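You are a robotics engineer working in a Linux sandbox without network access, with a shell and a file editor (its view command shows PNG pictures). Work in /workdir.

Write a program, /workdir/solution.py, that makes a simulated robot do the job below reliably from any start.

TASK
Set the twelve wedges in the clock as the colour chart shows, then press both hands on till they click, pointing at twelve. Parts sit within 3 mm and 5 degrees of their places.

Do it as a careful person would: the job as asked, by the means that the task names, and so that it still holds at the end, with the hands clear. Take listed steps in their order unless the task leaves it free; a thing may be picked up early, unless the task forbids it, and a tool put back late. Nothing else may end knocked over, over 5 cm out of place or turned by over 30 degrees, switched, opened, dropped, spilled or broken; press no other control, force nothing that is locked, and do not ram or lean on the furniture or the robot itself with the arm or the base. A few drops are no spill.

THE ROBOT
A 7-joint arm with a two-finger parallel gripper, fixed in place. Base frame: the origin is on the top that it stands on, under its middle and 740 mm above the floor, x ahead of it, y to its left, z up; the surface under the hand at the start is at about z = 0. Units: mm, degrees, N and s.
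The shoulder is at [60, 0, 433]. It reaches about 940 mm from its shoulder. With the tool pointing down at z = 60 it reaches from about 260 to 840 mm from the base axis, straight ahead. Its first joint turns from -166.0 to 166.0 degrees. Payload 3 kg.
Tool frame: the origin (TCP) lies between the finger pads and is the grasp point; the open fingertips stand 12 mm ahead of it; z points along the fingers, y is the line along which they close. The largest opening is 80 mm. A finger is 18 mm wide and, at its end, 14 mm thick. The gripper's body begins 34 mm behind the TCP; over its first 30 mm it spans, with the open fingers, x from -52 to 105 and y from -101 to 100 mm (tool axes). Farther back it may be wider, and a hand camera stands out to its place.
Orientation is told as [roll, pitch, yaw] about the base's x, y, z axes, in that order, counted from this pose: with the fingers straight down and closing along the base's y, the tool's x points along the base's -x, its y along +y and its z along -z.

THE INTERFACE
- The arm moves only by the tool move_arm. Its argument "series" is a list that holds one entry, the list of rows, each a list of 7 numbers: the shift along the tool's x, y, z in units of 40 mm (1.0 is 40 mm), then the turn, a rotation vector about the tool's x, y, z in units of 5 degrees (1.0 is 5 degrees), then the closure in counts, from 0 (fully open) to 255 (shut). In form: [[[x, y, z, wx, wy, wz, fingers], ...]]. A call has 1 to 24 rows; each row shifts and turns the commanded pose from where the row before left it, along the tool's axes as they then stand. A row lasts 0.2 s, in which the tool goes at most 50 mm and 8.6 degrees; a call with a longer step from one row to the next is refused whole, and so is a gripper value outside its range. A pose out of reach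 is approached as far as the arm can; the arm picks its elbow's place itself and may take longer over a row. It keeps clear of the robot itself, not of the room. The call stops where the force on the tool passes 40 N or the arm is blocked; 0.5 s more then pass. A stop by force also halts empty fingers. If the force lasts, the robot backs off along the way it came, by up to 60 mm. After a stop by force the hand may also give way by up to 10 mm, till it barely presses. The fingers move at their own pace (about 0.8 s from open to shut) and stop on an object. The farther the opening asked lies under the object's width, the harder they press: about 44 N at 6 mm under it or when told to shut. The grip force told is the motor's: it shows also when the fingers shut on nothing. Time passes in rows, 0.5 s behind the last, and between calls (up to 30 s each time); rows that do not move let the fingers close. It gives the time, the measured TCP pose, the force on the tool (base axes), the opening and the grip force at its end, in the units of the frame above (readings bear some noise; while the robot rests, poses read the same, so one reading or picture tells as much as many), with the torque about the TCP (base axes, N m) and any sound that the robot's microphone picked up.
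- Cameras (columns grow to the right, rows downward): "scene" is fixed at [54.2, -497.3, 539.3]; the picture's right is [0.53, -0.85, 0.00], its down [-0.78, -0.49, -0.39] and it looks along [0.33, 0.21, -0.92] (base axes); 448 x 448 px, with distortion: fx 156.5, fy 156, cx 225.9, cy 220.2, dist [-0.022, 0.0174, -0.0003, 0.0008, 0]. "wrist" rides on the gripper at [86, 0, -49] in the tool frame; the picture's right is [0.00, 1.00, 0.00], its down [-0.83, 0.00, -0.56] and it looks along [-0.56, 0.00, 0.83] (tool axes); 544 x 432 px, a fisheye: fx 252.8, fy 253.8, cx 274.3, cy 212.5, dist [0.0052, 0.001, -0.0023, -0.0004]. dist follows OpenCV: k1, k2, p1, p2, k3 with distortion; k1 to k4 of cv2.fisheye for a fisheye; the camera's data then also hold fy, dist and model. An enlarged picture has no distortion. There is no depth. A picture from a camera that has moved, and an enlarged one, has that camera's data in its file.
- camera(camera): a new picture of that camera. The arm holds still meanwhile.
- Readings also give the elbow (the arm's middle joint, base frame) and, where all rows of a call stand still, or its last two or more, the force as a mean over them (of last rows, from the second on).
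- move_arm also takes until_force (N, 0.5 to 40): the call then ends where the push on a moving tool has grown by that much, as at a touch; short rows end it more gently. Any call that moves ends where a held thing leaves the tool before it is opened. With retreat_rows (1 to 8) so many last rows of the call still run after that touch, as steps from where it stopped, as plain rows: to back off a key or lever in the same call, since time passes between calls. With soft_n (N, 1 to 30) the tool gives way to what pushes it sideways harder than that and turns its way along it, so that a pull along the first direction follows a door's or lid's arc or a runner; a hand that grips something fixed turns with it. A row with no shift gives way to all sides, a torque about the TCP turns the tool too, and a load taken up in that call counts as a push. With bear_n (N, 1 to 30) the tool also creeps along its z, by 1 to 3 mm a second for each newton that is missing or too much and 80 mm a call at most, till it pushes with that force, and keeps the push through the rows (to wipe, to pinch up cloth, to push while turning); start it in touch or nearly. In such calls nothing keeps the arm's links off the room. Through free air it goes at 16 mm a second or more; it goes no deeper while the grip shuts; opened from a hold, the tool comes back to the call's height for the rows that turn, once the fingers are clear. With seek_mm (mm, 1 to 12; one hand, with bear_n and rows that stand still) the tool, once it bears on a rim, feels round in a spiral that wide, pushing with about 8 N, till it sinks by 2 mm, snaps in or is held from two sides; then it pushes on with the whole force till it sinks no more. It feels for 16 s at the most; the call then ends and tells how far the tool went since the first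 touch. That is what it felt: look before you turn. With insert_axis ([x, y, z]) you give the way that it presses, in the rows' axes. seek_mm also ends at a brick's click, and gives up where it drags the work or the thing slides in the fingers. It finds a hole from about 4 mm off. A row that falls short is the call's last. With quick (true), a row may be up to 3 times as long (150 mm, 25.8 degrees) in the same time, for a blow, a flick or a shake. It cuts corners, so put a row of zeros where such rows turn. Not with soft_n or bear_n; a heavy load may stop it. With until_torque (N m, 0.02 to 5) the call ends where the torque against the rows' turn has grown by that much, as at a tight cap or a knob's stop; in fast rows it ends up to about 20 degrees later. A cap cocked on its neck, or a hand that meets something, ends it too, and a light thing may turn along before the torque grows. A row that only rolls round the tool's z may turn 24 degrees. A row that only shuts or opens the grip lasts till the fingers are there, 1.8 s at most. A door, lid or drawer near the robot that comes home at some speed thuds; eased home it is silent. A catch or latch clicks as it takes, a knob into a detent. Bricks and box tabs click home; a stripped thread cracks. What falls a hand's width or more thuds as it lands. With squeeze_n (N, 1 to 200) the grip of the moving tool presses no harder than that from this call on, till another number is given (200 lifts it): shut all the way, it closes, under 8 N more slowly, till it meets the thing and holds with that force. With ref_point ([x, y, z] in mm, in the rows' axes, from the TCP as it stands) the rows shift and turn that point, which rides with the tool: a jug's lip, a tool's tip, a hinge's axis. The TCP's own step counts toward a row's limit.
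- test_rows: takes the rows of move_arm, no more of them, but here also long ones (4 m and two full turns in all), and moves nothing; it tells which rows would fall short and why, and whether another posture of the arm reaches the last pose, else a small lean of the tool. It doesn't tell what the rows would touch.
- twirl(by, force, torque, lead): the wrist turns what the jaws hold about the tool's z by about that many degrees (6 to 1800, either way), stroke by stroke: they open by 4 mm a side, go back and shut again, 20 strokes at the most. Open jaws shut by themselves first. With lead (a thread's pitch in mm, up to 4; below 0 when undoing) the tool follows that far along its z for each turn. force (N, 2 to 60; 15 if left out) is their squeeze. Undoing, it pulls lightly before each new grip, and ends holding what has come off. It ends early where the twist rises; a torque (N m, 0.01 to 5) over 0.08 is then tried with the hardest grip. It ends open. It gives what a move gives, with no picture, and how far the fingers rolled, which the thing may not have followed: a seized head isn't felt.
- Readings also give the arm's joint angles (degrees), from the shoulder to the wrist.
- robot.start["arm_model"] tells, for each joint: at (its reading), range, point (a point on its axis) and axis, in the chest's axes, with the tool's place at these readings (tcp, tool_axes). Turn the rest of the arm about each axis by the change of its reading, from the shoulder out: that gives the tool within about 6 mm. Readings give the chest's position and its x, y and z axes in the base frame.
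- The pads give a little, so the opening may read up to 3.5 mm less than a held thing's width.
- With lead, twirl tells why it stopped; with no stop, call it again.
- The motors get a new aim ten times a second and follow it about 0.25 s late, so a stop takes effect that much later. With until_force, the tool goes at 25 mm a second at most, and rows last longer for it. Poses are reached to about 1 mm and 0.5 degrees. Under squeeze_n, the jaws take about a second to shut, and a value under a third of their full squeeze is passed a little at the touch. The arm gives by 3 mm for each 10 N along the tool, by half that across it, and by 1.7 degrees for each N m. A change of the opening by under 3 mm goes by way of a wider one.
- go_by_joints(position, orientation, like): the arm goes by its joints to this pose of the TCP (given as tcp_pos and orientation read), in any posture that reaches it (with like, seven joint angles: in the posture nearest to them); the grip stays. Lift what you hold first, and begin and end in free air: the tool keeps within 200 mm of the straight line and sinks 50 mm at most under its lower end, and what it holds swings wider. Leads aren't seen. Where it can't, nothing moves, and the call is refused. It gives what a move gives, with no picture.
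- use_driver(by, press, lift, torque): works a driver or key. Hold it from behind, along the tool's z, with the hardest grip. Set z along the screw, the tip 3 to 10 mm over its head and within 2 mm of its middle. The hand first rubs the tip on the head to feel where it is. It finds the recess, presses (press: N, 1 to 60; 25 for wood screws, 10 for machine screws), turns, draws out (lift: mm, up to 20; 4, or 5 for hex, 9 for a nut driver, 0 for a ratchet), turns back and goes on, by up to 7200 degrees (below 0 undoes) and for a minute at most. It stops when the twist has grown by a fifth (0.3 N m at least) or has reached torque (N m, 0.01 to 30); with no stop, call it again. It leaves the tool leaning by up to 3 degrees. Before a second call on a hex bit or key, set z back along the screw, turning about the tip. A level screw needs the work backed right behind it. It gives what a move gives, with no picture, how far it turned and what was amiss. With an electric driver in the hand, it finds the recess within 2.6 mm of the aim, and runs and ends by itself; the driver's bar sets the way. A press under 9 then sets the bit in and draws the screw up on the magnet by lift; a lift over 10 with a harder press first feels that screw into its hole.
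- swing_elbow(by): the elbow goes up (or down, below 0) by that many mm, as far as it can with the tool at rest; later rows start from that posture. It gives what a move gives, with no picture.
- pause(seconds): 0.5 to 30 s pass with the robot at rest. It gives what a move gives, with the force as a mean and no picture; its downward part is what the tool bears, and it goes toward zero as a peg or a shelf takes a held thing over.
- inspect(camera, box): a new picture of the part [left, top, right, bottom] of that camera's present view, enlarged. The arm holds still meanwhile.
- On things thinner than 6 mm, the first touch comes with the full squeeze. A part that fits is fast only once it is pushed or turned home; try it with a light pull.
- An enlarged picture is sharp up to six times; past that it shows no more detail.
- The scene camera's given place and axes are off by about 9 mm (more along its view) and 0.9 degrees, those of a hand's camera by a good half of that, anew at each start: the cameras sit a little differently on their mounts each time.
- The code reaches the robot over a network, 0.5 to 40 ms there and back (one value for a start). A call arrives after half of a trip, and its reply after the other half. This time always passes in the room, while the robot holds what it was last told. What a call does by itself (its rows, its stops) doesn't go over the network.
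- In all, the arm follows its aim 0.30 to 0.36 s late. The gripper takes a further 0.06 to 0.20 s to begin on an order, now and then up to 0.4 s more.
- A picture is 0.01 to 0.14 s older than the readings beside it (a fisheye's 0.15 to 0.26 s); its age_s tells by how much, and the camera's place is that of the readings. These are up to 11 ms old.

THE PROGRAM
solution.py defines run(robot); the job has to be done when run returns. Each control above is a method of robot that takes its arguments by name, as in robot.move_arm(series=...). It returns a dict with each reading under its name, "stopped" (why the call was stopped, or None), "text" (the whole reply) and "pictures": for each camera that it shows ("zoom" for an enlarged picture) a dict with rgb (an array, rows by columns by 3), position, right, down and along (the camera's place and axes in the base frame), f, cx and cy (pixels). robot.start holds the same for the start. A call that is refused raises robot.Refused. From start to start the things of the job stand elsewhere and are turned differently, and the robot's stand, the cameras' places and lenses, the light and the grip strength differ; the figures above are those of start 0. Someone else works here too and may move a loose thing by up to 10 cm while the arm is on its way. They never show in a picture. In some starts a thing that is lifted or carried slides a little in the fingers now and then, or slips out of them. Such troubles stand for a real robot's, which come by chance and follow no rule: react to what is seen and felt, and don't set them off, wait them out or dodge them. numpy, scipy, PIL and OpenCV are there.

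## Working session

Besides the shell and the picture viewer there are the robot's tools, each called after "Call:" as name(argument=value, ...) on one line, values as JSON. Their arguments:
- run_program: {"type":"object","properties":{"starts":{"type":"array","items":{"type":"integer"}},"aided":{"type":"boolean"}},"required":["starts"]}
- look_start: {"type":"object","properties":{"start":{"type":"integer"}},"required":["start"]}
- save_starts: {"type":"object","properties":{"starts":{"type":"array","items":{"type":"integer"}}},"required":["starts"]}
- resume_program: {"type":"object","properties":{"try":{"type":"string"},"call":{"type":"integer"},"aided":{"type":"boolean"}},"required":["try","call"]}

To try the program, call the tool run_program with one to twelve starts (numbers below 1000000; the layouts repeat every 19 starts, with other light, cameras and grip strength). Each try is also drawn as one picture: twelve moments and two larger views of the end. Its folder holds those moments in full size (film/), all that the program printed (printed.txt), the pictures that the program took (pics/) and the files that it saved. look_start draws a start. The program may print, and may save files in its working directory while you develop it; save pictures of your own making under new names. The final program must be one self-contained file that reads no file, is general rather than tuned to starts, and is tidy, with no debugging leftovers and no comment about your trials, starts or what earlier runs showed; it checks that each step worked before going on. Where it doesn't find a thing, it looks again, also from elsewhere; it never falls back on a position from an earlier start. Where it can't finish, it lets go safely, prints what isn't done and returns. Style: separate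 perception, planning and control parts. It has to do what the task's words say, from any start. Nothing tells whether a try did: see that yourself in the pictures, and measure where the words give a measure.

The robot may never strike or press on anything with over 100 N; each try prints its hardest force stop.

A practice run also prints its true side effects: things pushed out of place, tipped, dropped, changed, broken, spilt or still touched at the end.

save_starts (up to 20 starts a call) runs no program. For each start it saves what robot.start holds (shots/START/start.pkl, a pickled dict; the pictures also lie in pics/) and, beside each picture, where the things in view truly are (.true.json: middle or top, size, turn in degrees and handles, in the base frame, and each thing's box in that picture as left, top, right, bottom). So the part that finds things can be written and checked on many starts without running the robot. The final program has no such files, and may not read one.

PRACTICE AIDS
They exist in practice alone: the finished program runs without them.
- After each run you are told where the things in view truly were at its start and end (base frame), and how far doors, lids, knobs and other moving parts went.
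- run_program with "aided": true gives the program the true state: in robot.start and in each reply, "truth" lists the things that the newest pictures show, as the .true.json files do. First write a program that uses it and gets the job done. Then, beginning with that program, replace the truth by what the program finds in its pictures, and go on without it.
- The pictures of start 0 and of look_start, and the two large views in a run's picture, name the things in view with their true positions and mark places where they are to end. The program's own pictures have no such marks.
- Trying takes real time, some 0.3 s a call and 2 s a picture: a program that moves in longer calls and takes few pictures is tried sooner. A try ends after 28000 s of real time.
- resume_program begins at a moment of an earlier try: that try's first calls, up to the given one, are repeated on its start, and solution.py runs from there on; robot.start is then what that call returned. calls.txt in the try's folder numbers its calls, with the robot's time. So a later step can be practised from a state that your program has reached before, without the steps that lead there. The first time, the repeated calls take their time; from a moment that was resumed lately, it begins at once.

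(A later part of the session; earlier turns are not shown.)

```bash
cd /workdir && cat src/10_geometry.py
```

```text
"""Sets the twelve wedges of the clock as the colour chart shows and presses both hands on.

The file has four parts: geometry (frames, solids, the shapes of the things), perception
(pictures to poses and colours), planning (postures, clearances, grips, paths) and control
(the arm's moves and the job itself). Lengths are in mm, angles in degrees, poses are 4 x 4.
"""
import contextlib
import itertools
from collections import Counter
from dataclasses import dataclass, field, replace
from functools import cached_property, lru_cache

import cv2
import numpy as np
from scipy import ndimage
from scipy.optimize import linear_sum_assignment, minimize
from scipy.spatial import ConvexHull
from scipy.spatial.transform import Rotation

# ======================================================================================
# Geometry
# ======================================================================================

X, Y, Z = np.eye(3)


def unit(vectors):
    return vectors / (np.linalg.norm(vectors, axis=-1, keepdims=True) + 1e-12)


def dot(a, b):
    return np.einsum("...i,...i->...", a, b)


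def turn(axis, degrees):
    """Rotation matrix about a unit axis."""
    return cv2.Rodrigues(np.radians(degrees) * np.asarray(axis, float))[0]


def rotation_vector(matrix):
    return Rotation.from_matrix(matrix).as_rotvec(degrees=True)


def angle_between(a, b):
    return float(np.degrees(np.arccos(np.clip(dot(unit(a), unit(b)), -1, 1))))


def frame(rotation=np.eye(3), origin=(0, 0, 0)):
    pose = np.eye(4)
    pose[:3, :3], pose[:3, 3] = rotation, origin
    return pose


def level_frame(x, y, z, yaw):
    return frame(turn(Z, yaw), (x, y, z))


def inverse(pose):
    return frame(pose[:3, :3].T, -pose[:3, :3].T @ pose[:3, 3])


def apply(pose, points):
    return np.asarray(points) @ pose[:3, :3].T + pose[:3, 3]


def shifted(pose, offset):
    return frame(pose[:3, :3], pose[:3, 3] + offset)


def nudge(twist):
    """The small pose made of a shift (mm) and a rotation vector (radians)."""
    return frame(cv2.Rodrigues(np.array(twist[3:], float))[0], twist[:3])


def twist_of(pose):
    return np.r_[pose[:3, 3], np.radians(rotation_vector(pose[:3, :3]))]


def blend(a, b, share):
    """The pose that lies the given share of the way from a to b."""
    return a @ nudge(share * twist_of(inverse(a) @ b))


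def is_near(a, b, distance, degrees):
    error = inverse(a) @ b
    return np.linalg.norm(error[:3, 3]) < distance and np.linalg.norm(rotation_vector(error[:3, :3])) < degrees


def circle(radius, count=24):
    angles = np.arange(count) * 2 * np.pi / count
    return radius * np.c_[np.cos(angles), np.sin(angles)]


def at_height(points, z):
    points = np.asarray(points, float)
    return np.concatenate([points, np.full(points.shape[:-1] + (1,), z)], axis=-1)


class Solid:
    """A convex body."""

    def __init__(self, corners, planes=None):
        self.corners = np.asarray(corners, float)
        if planes is None:
            planes = np.unique(ConvexHull(self.corners).equations.round(5), axis=0)
        self.planes = planes

    @classmethod
    def box(cls, xs, ys, zs):
        return cls(list(itertools.product(xs, ys, zs)))

    @classmethod
    def prism(cls, polygon, bottom, top):
        return cls(np.r_[at_height(polygon, bottom), at_height(polygon, top)])

    def placed(self, pose):
        normals = self.planes[:, :3] @ pose[:3, :3].T
        planes = np.c_[normals, self.planes[:, 3] - normals @ pose[:3, 3]]
        return Solid(apply(pose, self.corners), planes)

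    def grown(self, by):
        return Solid(self.corners, self.planes - [0, 0, 0, by])

    def distance(self, points):
        """A lower bound of each point's distance; below zero inside."""
        return (self.planes[:, :3] @ points.T + self.planes[:, 3:]).max(axis=0)

    def hides(self, eye, points):
        """For each point, whether the body lies between it and the eye."""
        height = self.planes[:, :3] @ eye + self.planes[:, 3]
        rate = self.planes[:, :3] @ (points - eye).T
        rate[np.abs(rate) < 1e-9] = 1e-9
        crossing = -height[:, None] / rate
        enter = np.where(rate < 0, crossing, 0).max(axis=0)
        leave = np.where(rate > 0, crossing, 1).min(axis=0)
        return np.maximum(enter, 0) < np.minimum(leave, 1)

    def skin(self, spacing):
        """Points spread over the surface."""
        points = []
        for triangle in self.corners[ConvexHull(self.corners).simplices]:
            longest = np.linalg.norm(triangle - np.roll(triangle, 1, axis=0), axis=1).max()
            n = int(np.ceil(longest / spacing))
            shares = [(i, j, n - i - j) for i in range(n + 1) for j in range(n + 1 - i)]
            points.append(np.array(shares) @ triangle / n)
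        points = np.concatenate([self.corners] + points)
        on_edge = (np.abs(points @ self.planes[:, :3].T + self.planes[:, 3]) < 0.01).sum(axis=1)
        points = points[np.argsort(-on_edge, kind="stable")]
        return points[np.unique(np.round(points / spacing), axis=0, return_index=True)[1]]


class Outline:
    """Points along the edges of a thing, by which it is matched with pictures.

    Each point has its edge's direction, the normals of the two faces that meet there, the
    edge's rounding, a weight for where it bounds the thing in the picture (rim), one for where
    it runs across it (crease), and whether the picture is darker on its outer side (shade).
    """

    def __init__(self, table):
        self.table = np.asarray(table, float).reshape(-1, 16)
        self.points, self.along, self.first, self.second = np.split(self.table[:, :12], 4, axis=1)
        self.rounding, self.rim, self.crease, self.shade = self.table[:, 12:].T

    def __add__(self, other):
        return Outline(np.r_[self.table, other.table])

    def placed(self, pose, weight=1.0):
        axes = [v @ pose[:3, :3].T for v in (self.along, self.first, self.second)]
        rest = self.table[:, 12:] * [1, weight, weight, 1]
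        return Outline(np.hstack([apply(pose, self.points), *axes, rest]))

    @classmethod
    def line(cls, a, b, first, second, spacing, rounding=0.0, rim=1.0, crease=1.0, shade=0.0):
        count = max(1, round(np.linalg.norm(b - a) / spacing) - 1)
        return cls([[*(a + share * (b - a)), *unit(b - a), *first, *second, rounding, rim, crease, shade]
                    for share in np.arange(1, count + 1) / (count + 1)])

    @classmethod
    def loop(cls, polygon, z, face, spacing, **style):
        """The edges of a level face that looks up (face 1) or down (-1); corners go anticlockwise."""
        corners = at_height(polygon, z)
        return sum((cls.line(a, b, face * Z, unit(np.cross(b - a, Z)), spacing, **style)
                    for a, b in zip(corners, np.roll(corners, -1, axis=0))), cls([]))

    @classmethod
    def prism(cls, polygon, bottom, top, spacing, smooth=False, **style):
        edges = cls.loop(polygon, top, 1, spacing, **style) + cls.loop(polygon, bottom, -1, spacing, **style)
        sides = unit(np.cross(at_height(np.roll(polygon, -1, axis=0) - polygon, 0), Z))
        style = dict(style, crease=0.0) if smooth else style
        for corner, before, after in zip(polygon, np.roll(sides, 1, axis=0), sides):
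            edges += cls.line(np.r_[corner, bottom], np.r_[corner, top], before, after, spacing, **style)
        return edges


def trapezoid(near, far, near_half, far_half):
    return np.array([[near, -near_half], [far, -far_half], [far, far_half], [near, near_half]])


@dataclass(eq=False)
class Shape:
    """A kind of part: its solids, its outline, and the rotations that leave it unchanged."""
    name: str
    solids: list
    outline: Outline
    middle: np.ndarray
    symmetries: tuple = (np.eye(4),)

    def __post_init__(self):
        self.corners = np.concatenate([solid.corners for solid in self.solids])


# A wedge's origin is its middle, with x from the narrow end to the wide one.
WEDGE_LENGTH, WEDGE_HEIGHT, WEDGE_NARROW, WEDGE_WIDE = 43.7, 22.0, 19.4, 35.6
WEDGE_FACE = trapezoid(-WEDGE_LENGTH / 2, WEDGE_LENGTH / 2, WEDGE_NARROW / 2, WEDGE_WIDE / 2)
WEDGE = Shape("wedge", [Solid.prism(WEDGE_FACE, -11, 11)],
              Outline.prism(trapezoid(-20.85, 20.85, 8.87, 16.6), -10, 10, 3.0, rounding=1.0, crease=0.5),
              np.zeros(3), (np.eye(4), frame(turn(X, 180))))

# A clock hand's origin is the middle of its hub's underside, with x along the blade.
HUB_RADIUS, HUB_HEIGHT = 9.0, 12.0


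def clock_hand(name, shoulder, half_width, tip, top_ring):
    blade = np.array([[8.3, -3.5], [shoulder, -half_width], [tip, 0], [shoulder, half_width], [8.3, 3.5]])
    outline = (Outline.prism(circle(HUB_RADIUS), 0, HUB_HEIGHT, 2.0, smooth=True, crease=0.2)
               + Outline.loop(circle(top_ring, 16), HUB_HEIGHT, 1, 3.0, rim=0.2, crease=0.2)
               + Outline.prism(blade, 0, 1.6, 2.0, crease=0.0))
    solids = [Solid.prism(circle(HUB_RADIUS, 12), 0, HUB_HEIGHT), Solid.prism(blade, 0, 1.6)]
    return Shape(name, solids, outline, HUB_HEIGHT / 2 * Z)


HOUR_HAND = clock_hand("hour hand", 25.1, 6.25, 35.6, 4.2)
MINUTE_HAND = clock_hand("minute hand", 34.1, 4.0, 48.6, 7.0)

# The dial's origin is on the table under its post, with x towards twelve.
HOURS = range(1, 13)
DIAL_RADIUS, DIAL_FACE, POCKET_FLOOR, POCKET_RADIUS, NUMERAL_RADIUS = 128.0, 26.0, 20.0, 92.95, 56.0
NUT_TOP, SLEEVE_TOP, PIN_TOP = 29.0, 41.0, 50.0
DIAL_BODY = Solid.prism(circle(DIAL_RADIUS + 1), 0, DIAL_FACE)
DIAL_POST = Solid.prism(circle(4.2, 8), DIAL_FACE, PIN_TOP)
DIAL_RIM = Outline.loop(circle(DIAL_RADIUS - 1.1, 90), DIAL_FACE, 1, 9.0, rim=0.3, crease=0.0)
POCKET_RIM = Outline.loop(trapezoid(70.66, 115.2, 10.3, 18.23)[::-1], DIAL_FACE, 1, 4.0, shade=1.0)
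POST_OUTLINE = (Outline.prism(circle(4.0, 16), NUT_TOP, SLEEVE_TOP, 2.0, smooth=True, crease=0.3)
                + Outline.prism(circle(2.0, 12), SLEEVE_TOP, PIN_TOP, 2.0, smooth=True, crease=0.0))


def hour_frame(hour):
    return level_frame(0, 0, 0, -30 * hour)


def pocket_seat(hour):
    """Where the wedge of that hour belongs, in the dial's frame."""
    return hour_frame(hour) @ frame(origin=(POCKET_RADIUS, 0, POCKET_FLOOR + WEDGE_HEIGHT / 2))


# The chart is a propped card. Its origin is on the table under its middle; its printed side faces -y.
CHART_BODY = Solid([[x, y, z] for x in (-210, 210) for y, z in ((-97, 0), (-97, 4), (53, 265), (60, 265), (97, 0))])
CHART_FACE = frame(turn(X, 60), (0, -20.5, 132.5))
CHART_DIAL = CHART_FACE @ level_frame(-69.5, -17.5, 0, 90)
CHART_OUTLINE = sum((Outline.loop(trapezoid(67, 110.5, 10.7, 17.7), 0, 1, 7.0).placed(CHART_DIAL @ hour_frame(hour))
                     for hour in HOURS), Outline.loop(trapezoid(-210, 210, 150, 150), 0, 1, 15.0).placed(CHART_FACE))

BOARD_HEIGHT, CLUTTER_HEIGHT = 8.0, 65.0

# The robot's own stand, in the base frame, and its hand, in the tool frame.
PLATE = Solid.box((-230, 145), (-129, 215), (65, 100))
PEDESTAL = Solid.prism(circle(111), 0, 65)
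COLUMN = Solid.prism(circle(74) + (60, 0), 100, 520)
POLE = Solid.prism(circle(30, 8) + (-185, 178), 100, 1200)
STAND = [PLATE, PEDESTAL, COLUMN, POLE]
DOWN = np.diag([-1.0, 1.0, -1.0])
LENS, LENS_AXIS = np.array([86.0, 0.0, -49.0]), unit(np.array([-0.56, 0.0, 0.83]))
WIDEST_GAP, FINGERTIP = 80.0, 12.0
PALM = Solid([[sx * x, sy * y, z] for sx in (-1, 1) for sy in (-1, 1)
              for x, y, z in ((18, 60, -34), (13, 101, -34), (31, 60, -75), (22, 102, -75), (31, 60, -100), (22, 102, -100))])
GRIPPER_BODY = [PALM, Solid.box((-52, 0), (-15, 15), (-90, -45)), Solid.box((0, 106), (-15, 15), (-85, -43)),
                Solid.prism(circle(45, 12), -215, -100), Solid.box((-30, 30), (-92, 102), (-135, -100)),
                Solid.box((-30, 30), (-70, 0), (-170, -135))]


def finger_solids(gap):
    solids = []
    for side in (-1, 1):
        def ring(half_width, thickness, z):
            return [[x, side * (gap / 2 + y), z] for x in (-half_width, half_width) for y in (0, thickness)]
        solids += [Solid(ring(9, 14, FINGERTIP) + ring(9, 14, -6)),
                   Solid(ring(9, 14, -6) + ring(14, 21, -15) + ring(14, 26, -34))]
    return solids
```

```bash
cd /workdir && sed -n 1,420p src/30_planning.py
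```

```text
# ======================================================================================
# Planning
# ======================================================================================

class Kinematics:
    """The arm's joints, from the model that the robot gives. Works on many postures at once."""

    def __init__(self, start):
        model, chest = start["arm_model"], np.array(start["chest position"])
        self.rest, self.limits = np.array(model["at"]), np.array(model["range"])
        self.points, self.axes = np.array(model["point"]) + chest, unit(np.array(model["axis"]))
        self.tool = frame(Rotation.from_matrix(np.transpose(model["tool_axes"])).as_matrix(), model["tcp"] + chest)
        self.shoulder = self.points[0]

    def forward(self, postures):
        """The tool's poses, and each joint's point and axis."""
        chain, points, axes = np.tile(np.eye(4), (len(postures), 1, 1)), [], []
        for point, axis, angles in zip(self.points, self.axes, (postures - self.rest).T):
            points.append(chain[:, :3, :3] @ point + chain[:, :3, 3])
            axes.append(chain[:, :3, :3] @ axis)
            joint = np.tile(np.eye(4), (len(postures), 1, 1))
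            joint[:, :3, :3] = Rotation.from_rotvec(angles[:, None] * axis, degrees=True).as_matrix()
            joint[:, :3, 3] = point - joint[:, :3, :3] @ point
            chain = chain @ joint
        return chain @ self.tool, np.stack(points, axis=1), np.stack(axes, axis=1)

    def tool_at(self, posture):
        return self.forward(posture[None])[0][0]

    def reach(self, tools):
        """Postures with the elbow up that reach the poses, close to the base with the wrist turned over; else NaN."""
        tools = np.asarray(tools)
        wrists = tools[:, :3, 3] - 200 * tools[:, :3, 2] - self.shoulder
        bearing = np.degrees(np.arctan2(wrists[:, 1], wrists[:, 0]))
        heading = np.degrees(np.arctan2(-tools[:, 1, 0] - tools[:, 0, 1], tools[:, 1, 1] - tools[:, 0, 0]))
        postures, wanted = np.full((len(tools), 7), np.nan), np.full(len(tools), True)
        for seed in ([0.0, 10, 0, 125, 0, 45, 0], [0.0, 20, 0, 160, 130, 15, 0], [0.0, 20, 0, 160, -130, 15, 0]):
            seeds = np.tile(seed, (len(tools), 1))
            seeds[:, 0], seeds[:, 6] = bearing, (bearing - heading - seed[4] + 225) % 360 - 225
            if wanted.any():
                postures[wanted] = self.solve(tools[wanted], seeds[wanted])
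            wanted = np.isnan(postures[:, 0]) & (np.linalg.norm(wrists[:, :2], axis=1) < 300)
        return postures

    def solve(self, tools, seeds):
        """The postures next to the seeds that reach the poses; rows of NaN where none does."""
        tools, postures = np.asarray(tools), np.array(seeds, float)
        freedom, busy = np.array([1, 1, 0.15, 1, 0.6, 1, 1]), np.arange(len(tools))
        for _ in range(60):
            reached, points, axes = self.forward(postures[busy])
            turns = Rotation.from_matrix(tools[busy, :3, :3] @ reached[:, :3, :3].transpose(0, 2, 1)).as_rotvec()
            errors = np.c_[tools[busy, :3, 3] - reached[:, :3, 3], 300 * turns]
            slopes = np.concatenate([np.cross(axes, reached[:, None, :3, 3] - points), 300 * axes], axis=2)
            slopes *= freedom[:, None]
            pulls = np.linalg.solve(slopes.transpose(0, 2, 1) @ slopes + 100 * np.eye(6), errors[..., None])
            steps = np.degrees(freedom * (slopes @ pulls)[..., 0])
            steps *= np.minimum(1, 15 / (np.abs(steps).max(axis=1, keepdims=True) + 1e-9))
            postures[busy] = np.clip(postures[busy] + steps, self.limits[:, 0] + 3, self.limits[:, 1] - 3)
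            busy = busy[np.linalg.norm(errors, axis=1) > 0.5]
            if not len(busy):
                break
        postures[busy] = np.nan
        return postures

    def strain(self, postures):
        """A cost for postures near a joint's end, with a straight wrist or elbow, or with a twisted arm."""
        room = np.minimum(postures - self.limits[:, 0], self.limits[:, 1] - postures)
        return (np.maximum(12 - room, 0).sum(axis=1) + 0.8 * np.maximum(15 - np.abs(postures[:, 5]), 0)
                + 0.6 * np.maximum(50 - postures[:, 3], 0) + 0.05 * np.abs(postures[:, [2, 4]]).sum(axis=1))


@lru_cache(maxsize=None)
def body_skin():
    return np.concatenate([solid.skin(5.0) for solid in GRIPPER_BODY])


@lru_cache(maxsize=None)
def finger_skin():
    return np.concatenate([solid.skin(2.5) for solid in finger_solids(1.0)])


@lru_cache(maxsize=None)
def part_skin(shape):
    return np.concatenate([solid.skin(4.0) for solid in shape.solids])


class Cloud:
    """Points on something that rides with the tool, gathered in small balls for quick tests."""
    BALL = 26.0

    def __init__(self, points, caution=0.0):
        self.points, self.caution = points, caution
        cells, owner = np.unique(np.floor(points / 30), axis=0, return_inverse=True)
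        self.middles, self.owner = (cells + 0.5) * 30, owner.ravel()


@lru_cache(maxsize=None)
def gripper_clouds(gap):
    fingers = finger_skin().copy()
    fingers[:, 1] += np.sign(fingers[:, 1]) * (gap - 1) / 2
    return body_cloud(), Cloud(fingers)


@lru_cache(maxsize=None)
def body_cloud():
    return Cloud(body_skin(), caution=2.0)


def hand_clouds(gap, shape=None, in_hand=None):
    """The gripper at that opening, with the part that it holds."""
    held = () if shape is None else (Cloud(apply(in_hand, part_skin(shape))),)
    return gripper_clouds(round(gap)) + held


class Obstacles:
    """Solids, each already grown by the margin to be kept from it."""

    def __init__(self, solids):
        self.solids = solids
        self.planes = np.concatenate([solid.planes for solid in solids])
        self.firsts = np.cumsum([0] + [len(solid.planes) for solid in solids[:-1]])

    def distances(self, points):
        return np.maximum.reduceat(self.planes[:, :3] @ points.T + self.planes[:, 3:], self.firsts, axis=0)

    def clearance(self, clouds, tools, enough=10.0, too_little=0.0):
        """The least room left round the clouds at any of the tool's poses, exact between the two bounds."""
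        for tool, cloud in itertools.product(tools, clouds):
            near = self.distances(apply(tool, cloud.middles)) < enough + cloud.caution + cloud.BALL
            for index in np.flatnonzero(near.any(axis=1)):
                points = apply(tool, cloud.points[near[index][cloud.owner]])
                enough = min(enough, self.solids[index].distance(points).min() - cloud.caution)
            if enough < too_little:
                break
        return enough


@dataclass
class Scene:
    """All that is known of the room."""
    table: np.ndarray = None
    chart: np.ndarray = None
    dial: np.ndarray = None
    boards: list = field(default_factory=list)
    clutter: list = field(default_factory=list)
    loose: list = field(default_factory=list)
    fitted: list = field(default_factory=list)

    def seat(self, part):
        if part.shape is WEDGE:
            return self.dial @ pocket_seat(part.hour)
        return self.dial @ frame(origin=(NUT_TOP if part.shape is HOUR_HAND else SLEEVE_TOP) * Z)

    def move_dial(self, dial):
        self.dial = dial
        for part in self.fitted:
            part.pose = dial @ part.on_dial

    def misfit(self, part):
        """How far (mm) and by how many degrees the part is from its seat."""
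        error = inverse(self.seat(part)) @ upright_form(part.shape, part.pose)
        return np.linalg.norm(error[:3, 3]), np.linalg.norm(rotation_vector(error[:3, :3]))

    def forget(self, part):
        self.loose = [other for other in self.loose if other is not part]
        self.fitted = [other for other in self.fitted if other is not part]

    def enter(self, part):
        """Files a part whose pose has just been measured as fitted or as loose."""
        self.forget(part)
        distance, degrees = self.misfit(part)
        if (part.hour or part.shape is not WEDGE) and distance < 2.5 and degrees < 4.5:
            part.on_dial = inverse(self.dial) @ part.pose
            self.fitted.append(part)
        else:
            self.loose.append(part)

    def large_solids(self):
        return self.chart_solids() + self.clutter

    def chart_solids(self):
        return [] if self.chart is None else [CHART_BODY.placed(self.chart)]

    def dial_solids(self):
        return [] if self.dial is None else [DIAL_BODY.placed(self.dial), DIAL_POST.placed(self.dial)]

    def part_solids(self, without=None):
        return [solid for part in self.loose + self.fitted if part is not without for solid in part.solids]

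    def screens_for(self, part):
        """What may hide the part from the camera."""
        return self.large_solids() + self.part_solids(without=part) + [DIAL_BODY.placed(self.dial).grown(-0.8)]

    def tall_solids(self):
        """What the arm's links could meet. Any far edge of the table may be a wall, with things hung on it higher up."""
        solids = [POLE.grown(60), Solid([], np.array([[0, 0, 1, -1.5]]))] + [solid.grown(10) for solid in self.chart_solids()]
        for edge in [] if self.table is None else Solid.prism(self.table, -1, 1).planes:
            if edge[3] < -480:
                solids += [Solid([], -edge[None]).grown(8), Solid([], np.array([-edge, [0, 0, -1, 305]])).grown(35)]
        return solids

    def obstacles(self, without=None, straight=False):
        """What the hand could meet. Save in straight moves, the robot itself keeps a wide berth round its column."""
        solids = self.tall_solids() + self.clutter + [PLATE.grown(3), PEDESTAL.grown(3), COLUMN.grown(8 if straight else 32)]
        solids += [solid.grown(1) for solid in self.boards + self.dial_solids() + self.part_solids(without)]
        return Obstacles(solids)

    def floor_at(self, point):
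        on_board = any(board.distance(np.array([[*point[:2], 0]]))[0] < 0 for board in self.boards)
        return BOARD_HEIGHT if on_board else 0.0


@dataclass
class Grip:
    """Where the tool is in a part's frame, how wide the part is there, how poor a hold it is and how squarely it holds.

    The tool may come `askew` to the part, which then squares up as the fingers shut.
    """
    tool: np.ndarray
    width: float
    cost: float
    skew: float
    askew: np.ndarray = field(default_factory=frame)

    def tool_on(self, part):
        return part.pose @ self.tool @ self.askew

    def eased(self, shape, amounts):
        """This grip, moved along the tool's x and z and turned about its three axes, each by a share of what is safe."""
        x, z, *turns = amounts * ([5, 1.5, 15, 8, 10] if shape is WEDGE else [5, 1.5, 18, 8, 12])
        pivot = frame(origin=apply(inverse(self.tool), shape.middle))
        square = pivot @ frame(turn(Y, turns[1]), (x, 0, z)) @ inverse(pivot)
        askew = pivot @ frame(turn(X, turns[0]) @ turn(Z, turns[2])) @ inverse(pivot)
        skew = max(self.skew, np.hypot(turns[0], turns[2]) / 3)
        return Grip(self.tool @ square, self.width, self.cost + 10 * amounts @ amounts, skew, askew)


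def grips_about(middle, closing, width, cost, skew, setbacks):
    """Grips that close along one axis, come from every side of it, and stop their tips short of the middle."""
    start = Z if abs(closing[2]) < 0.5 else Y
    for side, angle, setback in itertools.product((1, -1), np.arange(0, 360, 7.5), setbacks):
        ahead = turn(closing, angle) @ start
        axes = np.c_[np.cross(side * closing, ahead), side * closing, ahead]
        yield Grip(frame(axes, middle - (FINGERTIP + setback) * ahead), width, cost + 1.5 * (setback - setbacks[0]), skew)


def hub_grips(shape):
    """Grips that have a good length of a hand's hub between the pads and shut without brushing its blade."""
    blade = shape.solids[1].skin(2.0)
    sweep = Obstacles([Solid(np.r_[shut.corners, wide.corners])
                       for shut, wide in zip(finger_solids(2 * HUB_RADIUS), finger_solids(2 * HUB_RADIUS + 20))])
    axis = np.outer(np.arange(0.5, HUB_HEIGHT), Z)
    for angle, higher in itertools.product(range(-75, 91, 15), (0, 5)):
        cost = 0.1 * abs(angle) + 2 * higher
        for grip in grips_about(shape.middle + higher * Z, turn(Z, angle) @ Y, 2 * HUB_RADIUS, cost, 1.0, (-3.3, -0.5)):
            between_pads = (np.abs(apply(inverse(grip.tool), axis)[:, ::2]) < (9, FINGERTIP)).all(axis=1)
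            if between_pads.sum() >= 6 and sweep.distances(apply(inverse(grip.tool), blade)).min() > 2.2:
                yield grip


@lru_cache(maxsize=None)
def grips_for(shape):
    """A hand is held by its hub; a wedge by its ends, else by its top and bottom or by its slanting sides."""
    if shape is not WEDGE:
        return list(hub_grips(shape))
    grips = list(grips_about(shape.middle, X, WEDGE_LENGTH, 0, 0.15, (-1, 1, 3, 5)))
    for along in (0, -7, 7):
        for grip in grips_about(along * X, Y, 0, 30 + 0.5 * abs(along), 2.0, (-1, 1, 3, 5)):
            pad = apply(grip.tool, [(x, 0, z) for x in (-9, 9) for z in np.linspace(-12, 12, 25)])
            farthest = pad[np.abs(pad[:, 2]) < WEDGE_HEIGHT / 2, 0].max(initial=along)
            grip.width = np.interp(farthest, WEDGE_FACE[:2, 0], (WEDGE_NARROW, WEDGE_WIDE))
            grips.append(grip)
    return grips + list(grips_about(shape.middle, Z, WEDGE_HEIGHT, 20, 0.15, (-3, 0, 4, 8)))


def pose_in_fingers(part, grip, tool):
    """Where a part ends up when the fingers shut on it: they centre and square it along their closing line."""
    planned = inverse(grip.tool)
    pivot = frame(origin=apply(planned, part.shape.middle))
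    error = twist_of(inverse(pivot) @ inverse(tool) @ part.pose @ grip.tool @ pivot)
    return pivot @ nudge(error * [1, 0, 1, 0, 1, 0]) @ inverse(pivot) @ planned


def settled_on(shape, pose):
    """How a part that is let go in that pose comes to lie."""
    flat = levelled(shape, pose)[0]
    return shifted(flat, (apply(pose, shape.corners)[:, 2].min() - apply(flat, shape.corners)[:, 2].min()) * Z)


def lean_of(tool):
    """How far the tool leans from pointing straight down."""
    return angle_between(tool[:3, 2], -Z)


def line_of(tool, offset, spacing=10.0):
    count = int(np.linalg.norm(offset) / spacing) + 2
    return [shifted(tool, share * offset) for share in np.linspace(0, 1, count)]


@dataclass
class Pick:
    """The hand comes from `before` to `tool` with that opening, shuts, and takes the part away by `lift`."""
    grip: Grip
    tool: np.ndarray
    before: np.ndarray
    opening: float
    lift: np.ndarray
    cost: float


@dataclass
class Put:
    """The hand comes down from `above` to `tool`, lets go with that opening and goes back up."""
    tool: np.ndarray
    above: np.ndarray
    opening: float
    cost: float


@dataclass
class Step:
    """A part to take, and whether it goes to its seat or is only shifted to a free spot."""
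    part: Part
    pick: Pick
    to_seat: bool
    cost: float


class Planner:
    """Finds views, grips and paths that the arm can reach without touching anything."""
    APPROACH, LIFT, HOVER = 55.0, 65.0, 40.0
    EASY = 28.0  # the cost up to which a grip counts as a plain one

    def __init__(self, kinematics, scene):
        self.kinematics, self.scene = kinematics, scene
        self.failures, self.bare_seatings, self.hemmed_in = [], {}, set()

    def postures(self, tools):
        """For each pose a posture whose links keep clear of the room (else NaN), and its cost."""
        postures = self.kinematics.reach(tools)
        postures[self.link_clearance(np.nan_to_num(postures)) < 0] = np.nan
        return postures, np.nan_to_num(self.kinematics.strain(postures), nan=np.inf)

    def link_clearance(self, postures):
        joints = self.kinematics.forward(postures)[1]
        links = np.stack([joints[:, a] + share * (joints[:, b] - joints[:, a])
                          for a, b in ((3, 4), (5, 6)) for share in np.linspace(0, 1, 5)], axis=1)
        distances = Obstacles(self.scene.tall_solids()).distances(links.reshape(-1, 3))
        return distances.min(axis=0).reshape(len(postures), -1).min(axis=1) - 62

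    def follows(self, first, *later):
        """Whether the arm gets from the first pose, unless that has failed twice, to the later ones without a jump."""
        start = self.postures([first])[0]
        if np.isnan(start).any() or sum(is_near(first, failure, 9, 5) for failure in self.failures) >= 2:
            return False
        ends = self.kinematics.solve(later, np.repeat(start, len(later), axis=0))
        return bool(np.abs(ends - start).max() < 50 and self.link_clearance(ends).min() > 0)

    # ---- Views

    def views_of(self, target, distance, wishes, clouds, earlier=()):
        """For each wish (bearing from the robot's side, slant), a pose that shows the target from a new side."""
        bearing = np.degrees(np.arctan2(target[1], target[0] - self.kinematics.shoulder[0]))
        options = np.array(list(itertools.product(range(-165, 181, 15), (0, 12, 24, 34, 46), (1, 1.25, 1.6))))
        tools = []
        for heading, slant, farther in options:
            axes = turn(Z, bearing + heading) @ turn(Y, 34 - slant) @ DOWN
            tools.append(frame(axes, target - axes @ (LENS + LENS_AXIS * distance * farther)))
        strain = self.postures(tools)[1]
        rays = np.array([tool[:3, :3] @ LENS_AXIS for tool in tools])
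        obstacles, chosen, used = self.scene.obstacles(), [], list(earlier)
        for heading, slant in wishes:
            wanted = turn(Z, bearing + heading) @ turn(Y, -slant) @ -Z
            costs = (strain + np.degrees(np.arccos(np.clip(rays @ wanted, -1, 1))) + 35 * (options[:, 2] - 1)
                     + 0.05 * np.abs(options[:, 0] - heading))
            for ray in used:
                costs = costs + 2 * np.maximum(32 - np.degrees(np.arccos(np.clip(rays @ ray, -1, 1))), 0)
            for index in np.argsort(costs)[:np.isfinite(costs).sum()]:
                if self.sees(tools[index], target) and obstacles.clearance(clouds, [tools[index]], 30) > 25:
                    chosen.append(tools[index])
                    used.append(rays[index])
                    break
        return chosen

    def sees(self, tool, target):
        near = target + at_height(circle(22, 6), 8)
        return not any(solid.hides(apply(tool, LENS), near).any() for solid in STAND + self.scene.chart_solids())

    # ---- Grips

    def pick_with(self, part, grip):
        """The way to take the part with that grip, or None."""
        tool = grip.tool_on(part)
        back, others = -self.APPROACH * tool[:3, 2], self.scene.obstacles(without=part, straight=True)
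        if others.clearance(hand_clouds(grip.width), [tool], 1) < 0:
            return None
        itself = Obstacles(part.solids)
        for slack in (10, 7, 4.5, 3):
            clouds = hand_clouds(grip.width + 2 * slack)
            room = min(others.clearance(clouds, line_of(tool, back), 4), itself.clearance(clouds, line_of(tool, back), 4))
            if room >= 0:
                break
        else:
            return None
        clouds, around = hand_clouds(grip.width, part.shape, inverse(tool) @ part.pose), self.scene.obstacles(without=part)
        for lift in (self.LIFT * Z, self.LIFT * unit(unit(back) + Z), self.LIFT * unit(back + 10 * Z)):
            if (others.clearance(clouds, line_of(shifted(tool, 0.15 * lift), 0.85 * lift), 1) >= 0
                    and around.clearance(clouds, [shifted(tool, back), shifted(tool, lift)], 1) >= 0
                    and self.follows(shifted(tool, back), tool, shifted(tool, lift))):
                return Pick(grip, tool, shifted(tool, back), grip.width + 2 * slack, lift, 10 - slack + 4 - room)
        return None

    def eased_grips(self, part, grips):
        """The grips that miss by the least, each eased to where it has the most room."""
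        others, itself = self.scene.obstacles(without=part, straight=True), Obstacles(part.solids)

        def room(grip):
            tool, clouds = grip.tool_on(part), hand_clouds(grip.width + 9)
            way = line_of(tool, -self.APPROACH * tool[:3, 2], 28)
```

```bash
cd /workdir && sed -n 420,700p src/30_planning.py
```

```text
            way = line_of(tool, -self.APPROACH * tool[:3, 2], 28)
            rooms = [others.clearance(clouds, way, 4, -30), itself.clearance(clouds, way, 3, -30) + 1]
            if part.shape is not WEDGE:
                rooms.append(Obstacles(part.solids[1:]).clearance(hand_clouds(grip.width), [tool], 4, -30))
            return min(rooms)

        def best_ease(grip):
            def cost(angles):
                return 0.3 * np.sum(np.sin(angles) ** 2) - room(grip.eased(part.shape, np.sin(angles)))
            options = {"initial_simplex": 0.7 * np.eye(6, 5), "maxfev": 120}
            return grip.eased(part.shape, np.sin(minimize(cost, np.zeros(5), method="Nelder-Mead", options=options).x))

        distinct = []
        for grip in sorted(grips, key=lambda grip: -room(grip)):
            if len(distinct) < 8 and not any(is_near(grip.tool, other.tool, 99, 14) for other in distinct):
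                distinct.append(grip)
        return [best_ease(grip) for grip in distinct]

    def put_at(self, part, goal, in_hand, width, leeway=0.0):
        """The way to set the held part down at the goal and let go, or None. The margins may shrink by `leeway`."""
        tool, others = goal @ inverse(in_hand), self.scene.obstacles(without=part)
        way = line_of(tool, self.HOVER * Z)
        lying = [solid.grown(0.5) for other in self.scene.loose if other is not part for solid in other.solids]
        if (others.clearance(hand_clouds(width), way, 1, -leeway) < -leeway
                or lying and Obstacles(lying).clearance(hand_clouds(width, part.shape, in_hand)[2:], way, 1) < 0):
            return None
        for slack in (4.5, 3, 2):
            least = -0.3 - leeway * (slack < 3)
            room = others.clearance(hand_clouds(width + 2 * slack), way, 3, least)
            if room >= least:
                cost = 2 * (4.5 - slack) + 5 * (3 - room)
                return Put(tool, way[-1], width + 2 * slack, cost) if self.follows(way[-1], tool) else None
        return None

    def cheapest(self, part, options, to_seat, tries=250):
        """The best step that can be made of the (cost, grip, goal) options, or None."""
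        if not options:
            return None
        picks = self.postures([grip.tool_on(part) for _, grip, _ in options])
        puts = self.postures([goal @ grip.tool for _, grip, goal in options])
        costs = np.array([cost for cost, _, _ in options]) + picks[1] + puts[1]
        costs += np.nan_to_num(0.02 * np.abs(picks[0] - puts[0]).max(axis=1))
        best, known = None, {}
        for index in np.argsort(costs)[:np.isfinite(costs).sum()]:
            _, grip, goal = options[index]
            if best and (costs[index] >= best.cost or tries < 0):
                break
            if id(grip) not in known:
                known[id(grip)] = self.pick_with(part, grip)
            pick = known[id(grip)]
            put = pick and self.put_at(part, goal, inverse(grip.tool), grip.width)
            tries -= 1 if best else 0
            if put and (best is None or costs[index] + pick.cost + put.cost < best.cost):
                best = Step(part, pick, to_seat, costs[index] + pick.cost + put.cost)
        return best

    def usable_grips(self, part):
        return [grip for grip in grips_for(part.shape)
                if lean_of(part.pose @ grip.tool) < 68 and abs((part.pose @ grip.tool)[2, 1]) < 0.7]

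    def seatings(self, part, grips):
        """The (cost, grip, goal) options to bring the part to its seat with these grips."""
        options = []
        for grip, symmetry in itertools.product(grips, part.shape.symmetries):
            goal = self.scene.seat(part) @ symmetry
            lean = lean_of(goal @ grip.tool)
            if lean < 55 and abs((goal @ grip.tool)[2, 1]) < 0.1:
                options.append((grip.cost + 0.4 * lean, grip, goal))
        return options

    def plan_fitting(self, part):
        """The step that takes the part straight from where it lies to its seat, or None."""
        options = [(cost + 0.1 * lean_of(part.pose @ grip.tool), grip, goal)
                   for cost, grip, goal in self.seatings(part, self.usable_grips(part))]
        return self.cheapest(part, options, to_seat=True)

    def plainest_seating(self, part):
        """The cost of the plainest grip with which the part can be seated, however it is picked, and the way to do it."""
        for cost, grip, goal in sorted(self.seatings(part, grips_for(part.shape)), key=lambda option: option[0]):
            put = self.put_at(part, goal, inverse(grip.tool), grip.width)
            if put:
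                return cost, put
        return np.inf, None

    def without_parts(self):
        return Planner(self.kinematics, replace(self.scene, loose=[], fitted=[]))

    def bare_seating(self, part):
        """The same with no other part about."""
        key = part.name, *(self.scene.seat(part)[:2, 3] // 10)
        if key not in self.bare_seatings:
            self.bare_seatings[key] = self.without_parts().plainest_seating(part)
        return self.bare_seatings[key]

    def free_spots(self, part, near, count):
        """Level places, well clear of everything and within easy reach."""
        scene = self.scene
        grid = at_height(np.stack(np.meshgrid(np.arange(-100, 700, 20), np.arange(-700, 700, 20)), axis=-1), 10).reshape(-1, 3)
        things = scene.dial_solids() + scene.part_solids(without=part) + scene.clutter
        things += [solid.grown(70) for solid in scene.chart_solids() + [PLATE.placed(frame(origin=-70 * Z))]]
        room = np.minimum(Obstacles(things).distances(grid).min(axis=0), -Solid.prism(scene.table, -999, 999).distance(grid) - 80)
        for board in scene.boards:
            room[np.abs(Solid.prism(board.corners[:, :2], -999, 999).distance(grid)) < 38] = 0
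        reach = np.linalg.norm(grid - self.kinematics.shoulder * [1, 1, 0], axis=1)
        costs = (3 * np.maximum(85 - room, 0) + 0.1 * np.linalg.norm(grid - near, axis=1)
                 + 0.5 * np.maximum(np.abs(reach - 440) - 100, 0) + np.where(room < 45, np.inf, 0))
        spots = []
        while len(spots) < count and np.isfinite(costs.min()):
            spot = grid[costs.argmin()]
            spots.append(np.r_[spot[:2], scene.floor_at(spot)])
            costs[np.linalg.norm(grid - spot, axis=1) < 150] = np.inf
        return spots

    def restings(self, part, in_hand, spots):
        """(cost, pose) for ways to lay the held part on the spots, the nearer to flat the better."""
        ways = []
        for lean in np.arange(-60, 61, 7.5):
            axes = turn(Y, lean) @ DOWN @ in_hand[:3, :3]
            tilt = angle_between(upright_form(part.shape, frame(axes))[:3, 2], Z)
            ways.append((0.2 * abs(lean) + (tilt if tilt < (40 if part.shape is WEDGE else 30) else 50 + 0.5 * abs(tilt - 90)), axes))
        found = []
        for (cost, axes), (rank, spot) in itertools.product(sorted(ways, key=lambda way: way[0])[:7], enumerate(spots)):
            bearing = np.degrees(np.arctan2(spot[1], spot[0]))
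            height = -(part.shape.corners @ axes[2]).min()
            found += [(cost + 5 * rank, frame(turn(Z, bearing + heading) @ axes, spot + height * Z)) for heading in (0, 90, -90, 150)]
        return found

    def plan_shifting(self, part):
        """The step that takes the part to a free spot and lays it as flat as can be, or None."""
        grips = self.usable_grips(part)
        strain = self.postures([grip.tool_on(part) for grip in grips])[1] if grips else []
        grips = [grip for grip, cost in zip(grips, strain) if cost < np.inf]
        return self.shifting_with(part, grips) or self.shifting_with(part, self.eased_grips(part, grips))

    def shifting_with(self, part, grips):
        spots, chosen = self.free_spots(part, part.middle, 2), {}
        for grip in sorted(grips, key=lambda grip: grip.cost):
            if grip.tool[:3, :3].tobytes() not in chosen and self.pick_with(part, grip):
                chosen[grip.tool[:3, :3].tobytes()] = grip
        options = [(grip.cost + 0.2 * lean_of(grip.tool_on(part)) + cost, grip, goal)
                   for grip in chosen.values() for cost, goal in self.restings(part, inverse(grip.tool), spots)]
        return self.cheapest(part, sorted(options, key=lambda option: option[0])[:1500], to_seat=False, tries=20)

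    def plan_laying(self, part, in_hand, width, near):
        """The way to lay the held part on a free spot, if possible so that it can go to its seat from there; or None."""
        options = self.restings(part, in_hand, self.free_spots(part, near, 3))
        strain = self.postures([goal @ inverse(in_hand) for _, goal in options])[1] if options else []
        ranked = sorted((cost + s, index) for index, ((cost, _), s) in enumerate(zip(options, strain)) if s < np.inf)
        puts = []
        for _, index in ranked:
            goal = options[index][1]
            put = self.put_at(part, goal, in_hand, width)
            if put and self.plan_fitting(replace(part, pose=settled_on(part.shape, goal))):
                return put
            puts += [put] if put else []
            if len(puts) == 5:
                break
        return puts[0] if puts else None

    # ---- The order of the work

    def urgency(self, part):
        """Cramped seats, and then parts that lie close to the stand, are best dealt with while the dial is empty."""
        cost = self.bare_seating(part)[0]
        by_stand = PLATE.distance(np.array([[*part.middle[:2], 80]]))[0] < 70
        return 100 * (part in self.hemmed_in) + (1 + cost if 6 < cost < np.inf else by_stand)

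    def plan_making_way(self, part):
        """The step that shifts the part, or another that is in the way of taking it or of seating it; or None."""
        if self.plainest_seating(part)[1]:
            step = self.plan_shifting(part)
            if step:
                return step
            step = self.without_parts().plan_shifting(part)
            way = step and (step.pick.opening, [step.pick.tool, step.pick.before, shifted(step.pick.tool, step.pick.lift)])
        else:
            put = self.bare_seating(part)[1]
            way = put and (put.opening, [put.tool, put.above])
        others = self.scene.loose + (self.scene.fitted if part.shape is WEDGE else [])
        for other in sorted(others, key=lambda other: other in self.scene.fitted) if way else ():
            in_the_way = Obstacles(other.solids).clearance(hand_clouds(way[0]), way[1], 4) < 3
            in_the_seat = overlap(other, replace(part, pose=self.scene.seat(part)))
            step = other is not part and (in_the_way or in_the_seat) and self.plan_shifting(other)
            if step:
                self.hemmed_in.add(part)
                return step
        return None

    def next_step(self, parts):
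        """What to do next for these parts, given in their order of preference; or None."""
        awkward = []
        for part in parts:
            step = self.plan_fitting(part)
            if self.urgency(part):
                step = step or self.plan_making_way(part)
            if step and (self.urgency(part) or step.cost < self.EASY):
                return step
            awkward += [step] if step else []
        if awkward:
            return min(awkward, key=lambda step: step.cost)
        return next(filter(None, (self.plan_making_way(part) for part in parts if not self.urgency(part))), None)

    # ---- Paths

    def sweep(self, a, b):
        """The postures and tool poses that the arm passes as its joints turn evenly from a to b."""
        ends = self.kinematics.forward(np.array([a, b]))[0]
        count = int(max(np.abs(b - a).max() / 4, np.linalg.norm(ends[1, :3, 3] - ends[0, :3, 3]) / 15)) + 3
        postures = a + np.linspace(0, 1, count)[:, None] * (b - a)
        return postures, self.kinematics.forward(postures)[0]

    def legs(self, a, b):
        """The ends of the legs from a to b, each so straight that the robot has no cause to go another way."""
        places = self.sweep(a, b)[1][:, :3, 3]
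        aside = np.linalg.norm(np.cross(places - places[0], unit(places[-1] - places[0])), axis=1)
        if aside.max() < 150 and places[:, 2].min() > min(places[0, 2], places[-1, 2]) - 30:
            return [b]
        return self.legs(a, (a + b) / 2) + self.legs((a + b) / 2, b)

    def swing_is_clear(self, a, b, clouds, obstacles, room):
        """Whether the joints can turn evenly from a to b. Close to the ends, their own room will do."""
        postures, tools = self.sweep(a, b)
        links = self.link_clearance(postures)
        if links.min() < min(0, links[0], links[-1]):
            return False
        strides = np.linalg.norm(np.diff(tools[:, :3, 3], axis=0), axis=1) + np.abs(b - a).max() / len(tools)
        travelled = np.r_[0, np.cumsum(strides)]
        first, last = (obstacles.clearance(clouds, [tool], room) - 1 for tool in tools[[0, -1]])
        needed = np.minimum(room, np.minimum(first + 0.15 * travelled, last + 0.15 * (travelled[-1] - travelled)))
        return all(obstacles.clearance(clouds, [tool], room) >= need for tool, need in zip(tools[1:-1], needed[1:-1]))

    def path(self, start, tool, clouds):
        """(pose, posture) stations that lead from the start posture to the pose, or None."""
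        goal = self.postures([tool])[0][0]
        if np.isnan(goal).any():
            return None
        obstacles, here = self.scene.obstacles(), self.kinematics.tool_at(start)

        def raised(pose, posture, rise, inward):
            toward = unit((self.kinematics.shoulder - pose[:3, 3]) * [1, 1, 0])
            return self.kinematics.solve([shifted(pose, rise * Z + inward * toward)], [posture])[0]

        def tucked(posture):
            return np.array([posture[0] + posture[2] * np.cos(np.radians(posture[1])), -15, 0, 150, 0, 45, posture[6]])

        steps = ((40, 0), (90, 0), (60, 60), (60, -60), (150, 0), (130, 120))
        routes = [[]] + [[raised(blend(here, tool, 0.5), (start + goal) / 2, *step)] for step in steps]
        for step in steps:
            leave, arrive = raised(here, start, *step), raised(tool, goal, *step)
            routes += [[leave], [arrive], [leave, arrive]]
        for step in steps:
            leave, arrive = raised(here, start, *step), raised(tool, goal, *step)
            across = [tucked(start) + share * (tucked(goal) - tucked(start)) for share in (0, 0.33, 0.67, 1)]
            routes += [[leave, (across[0] + across[3]) / 2, arrive], [leave, *across, arrive], across]
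        for route in routes:
            stations = np.array([start, *route, goal])
            if np.isnan(stations).any():
                continue
            legs = list(zip(stations, stations[1:]))
            if (obstacles.clearance(clouds, self.kinematics.forward(stations)[0][1:-1], 12) >= 10
                    and all(self.swing_is_clear(a, b, clouds, obstacles, 15) for a, b in legs)):
                ends = [end for a, b in legs for end in self.legs(a, b)]
                return [(self.kinematics.tool_at(end), end) for end in ends[:-1]] + [(tool, goal)]
        return None

    def ways_out(self, posture, tool, clouds):
        """Poses a little way off in freer air that the arm reaches in a straight line, the best first."""
        obstacles, inward = self.scene.obstacles(), unit((self.kinematics.shoulder - tool[:3, 3]) * [1, 1, 0])
        ways = [Z, -tool[:3, 2], Z + inward, Z - inward] * bool(tool[2, 3] < 400) + [inward, -inward]
        goals = [shifted(tool, 70 * unit(way)) for way in ways]
        turns = np.abs(self.kinematics.solve(goals, [posture] * len(goals)) - posture).max(axis=1)
        least = min(obstacles.clearance(clouds, [tool], 1, -50), 0) - 1
        goals = [goal for goal, degrees in zip(goals, turns)
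                 if degrees < 35 and obstacles.clearance(clouds, line_of(tool, (goal - tool)[:3, 3]), 1, least) >= least]
        return sorted(goals, key=lambda goal: -round(obstacles.clearance(clouds, [goal], 30) / 10))
```

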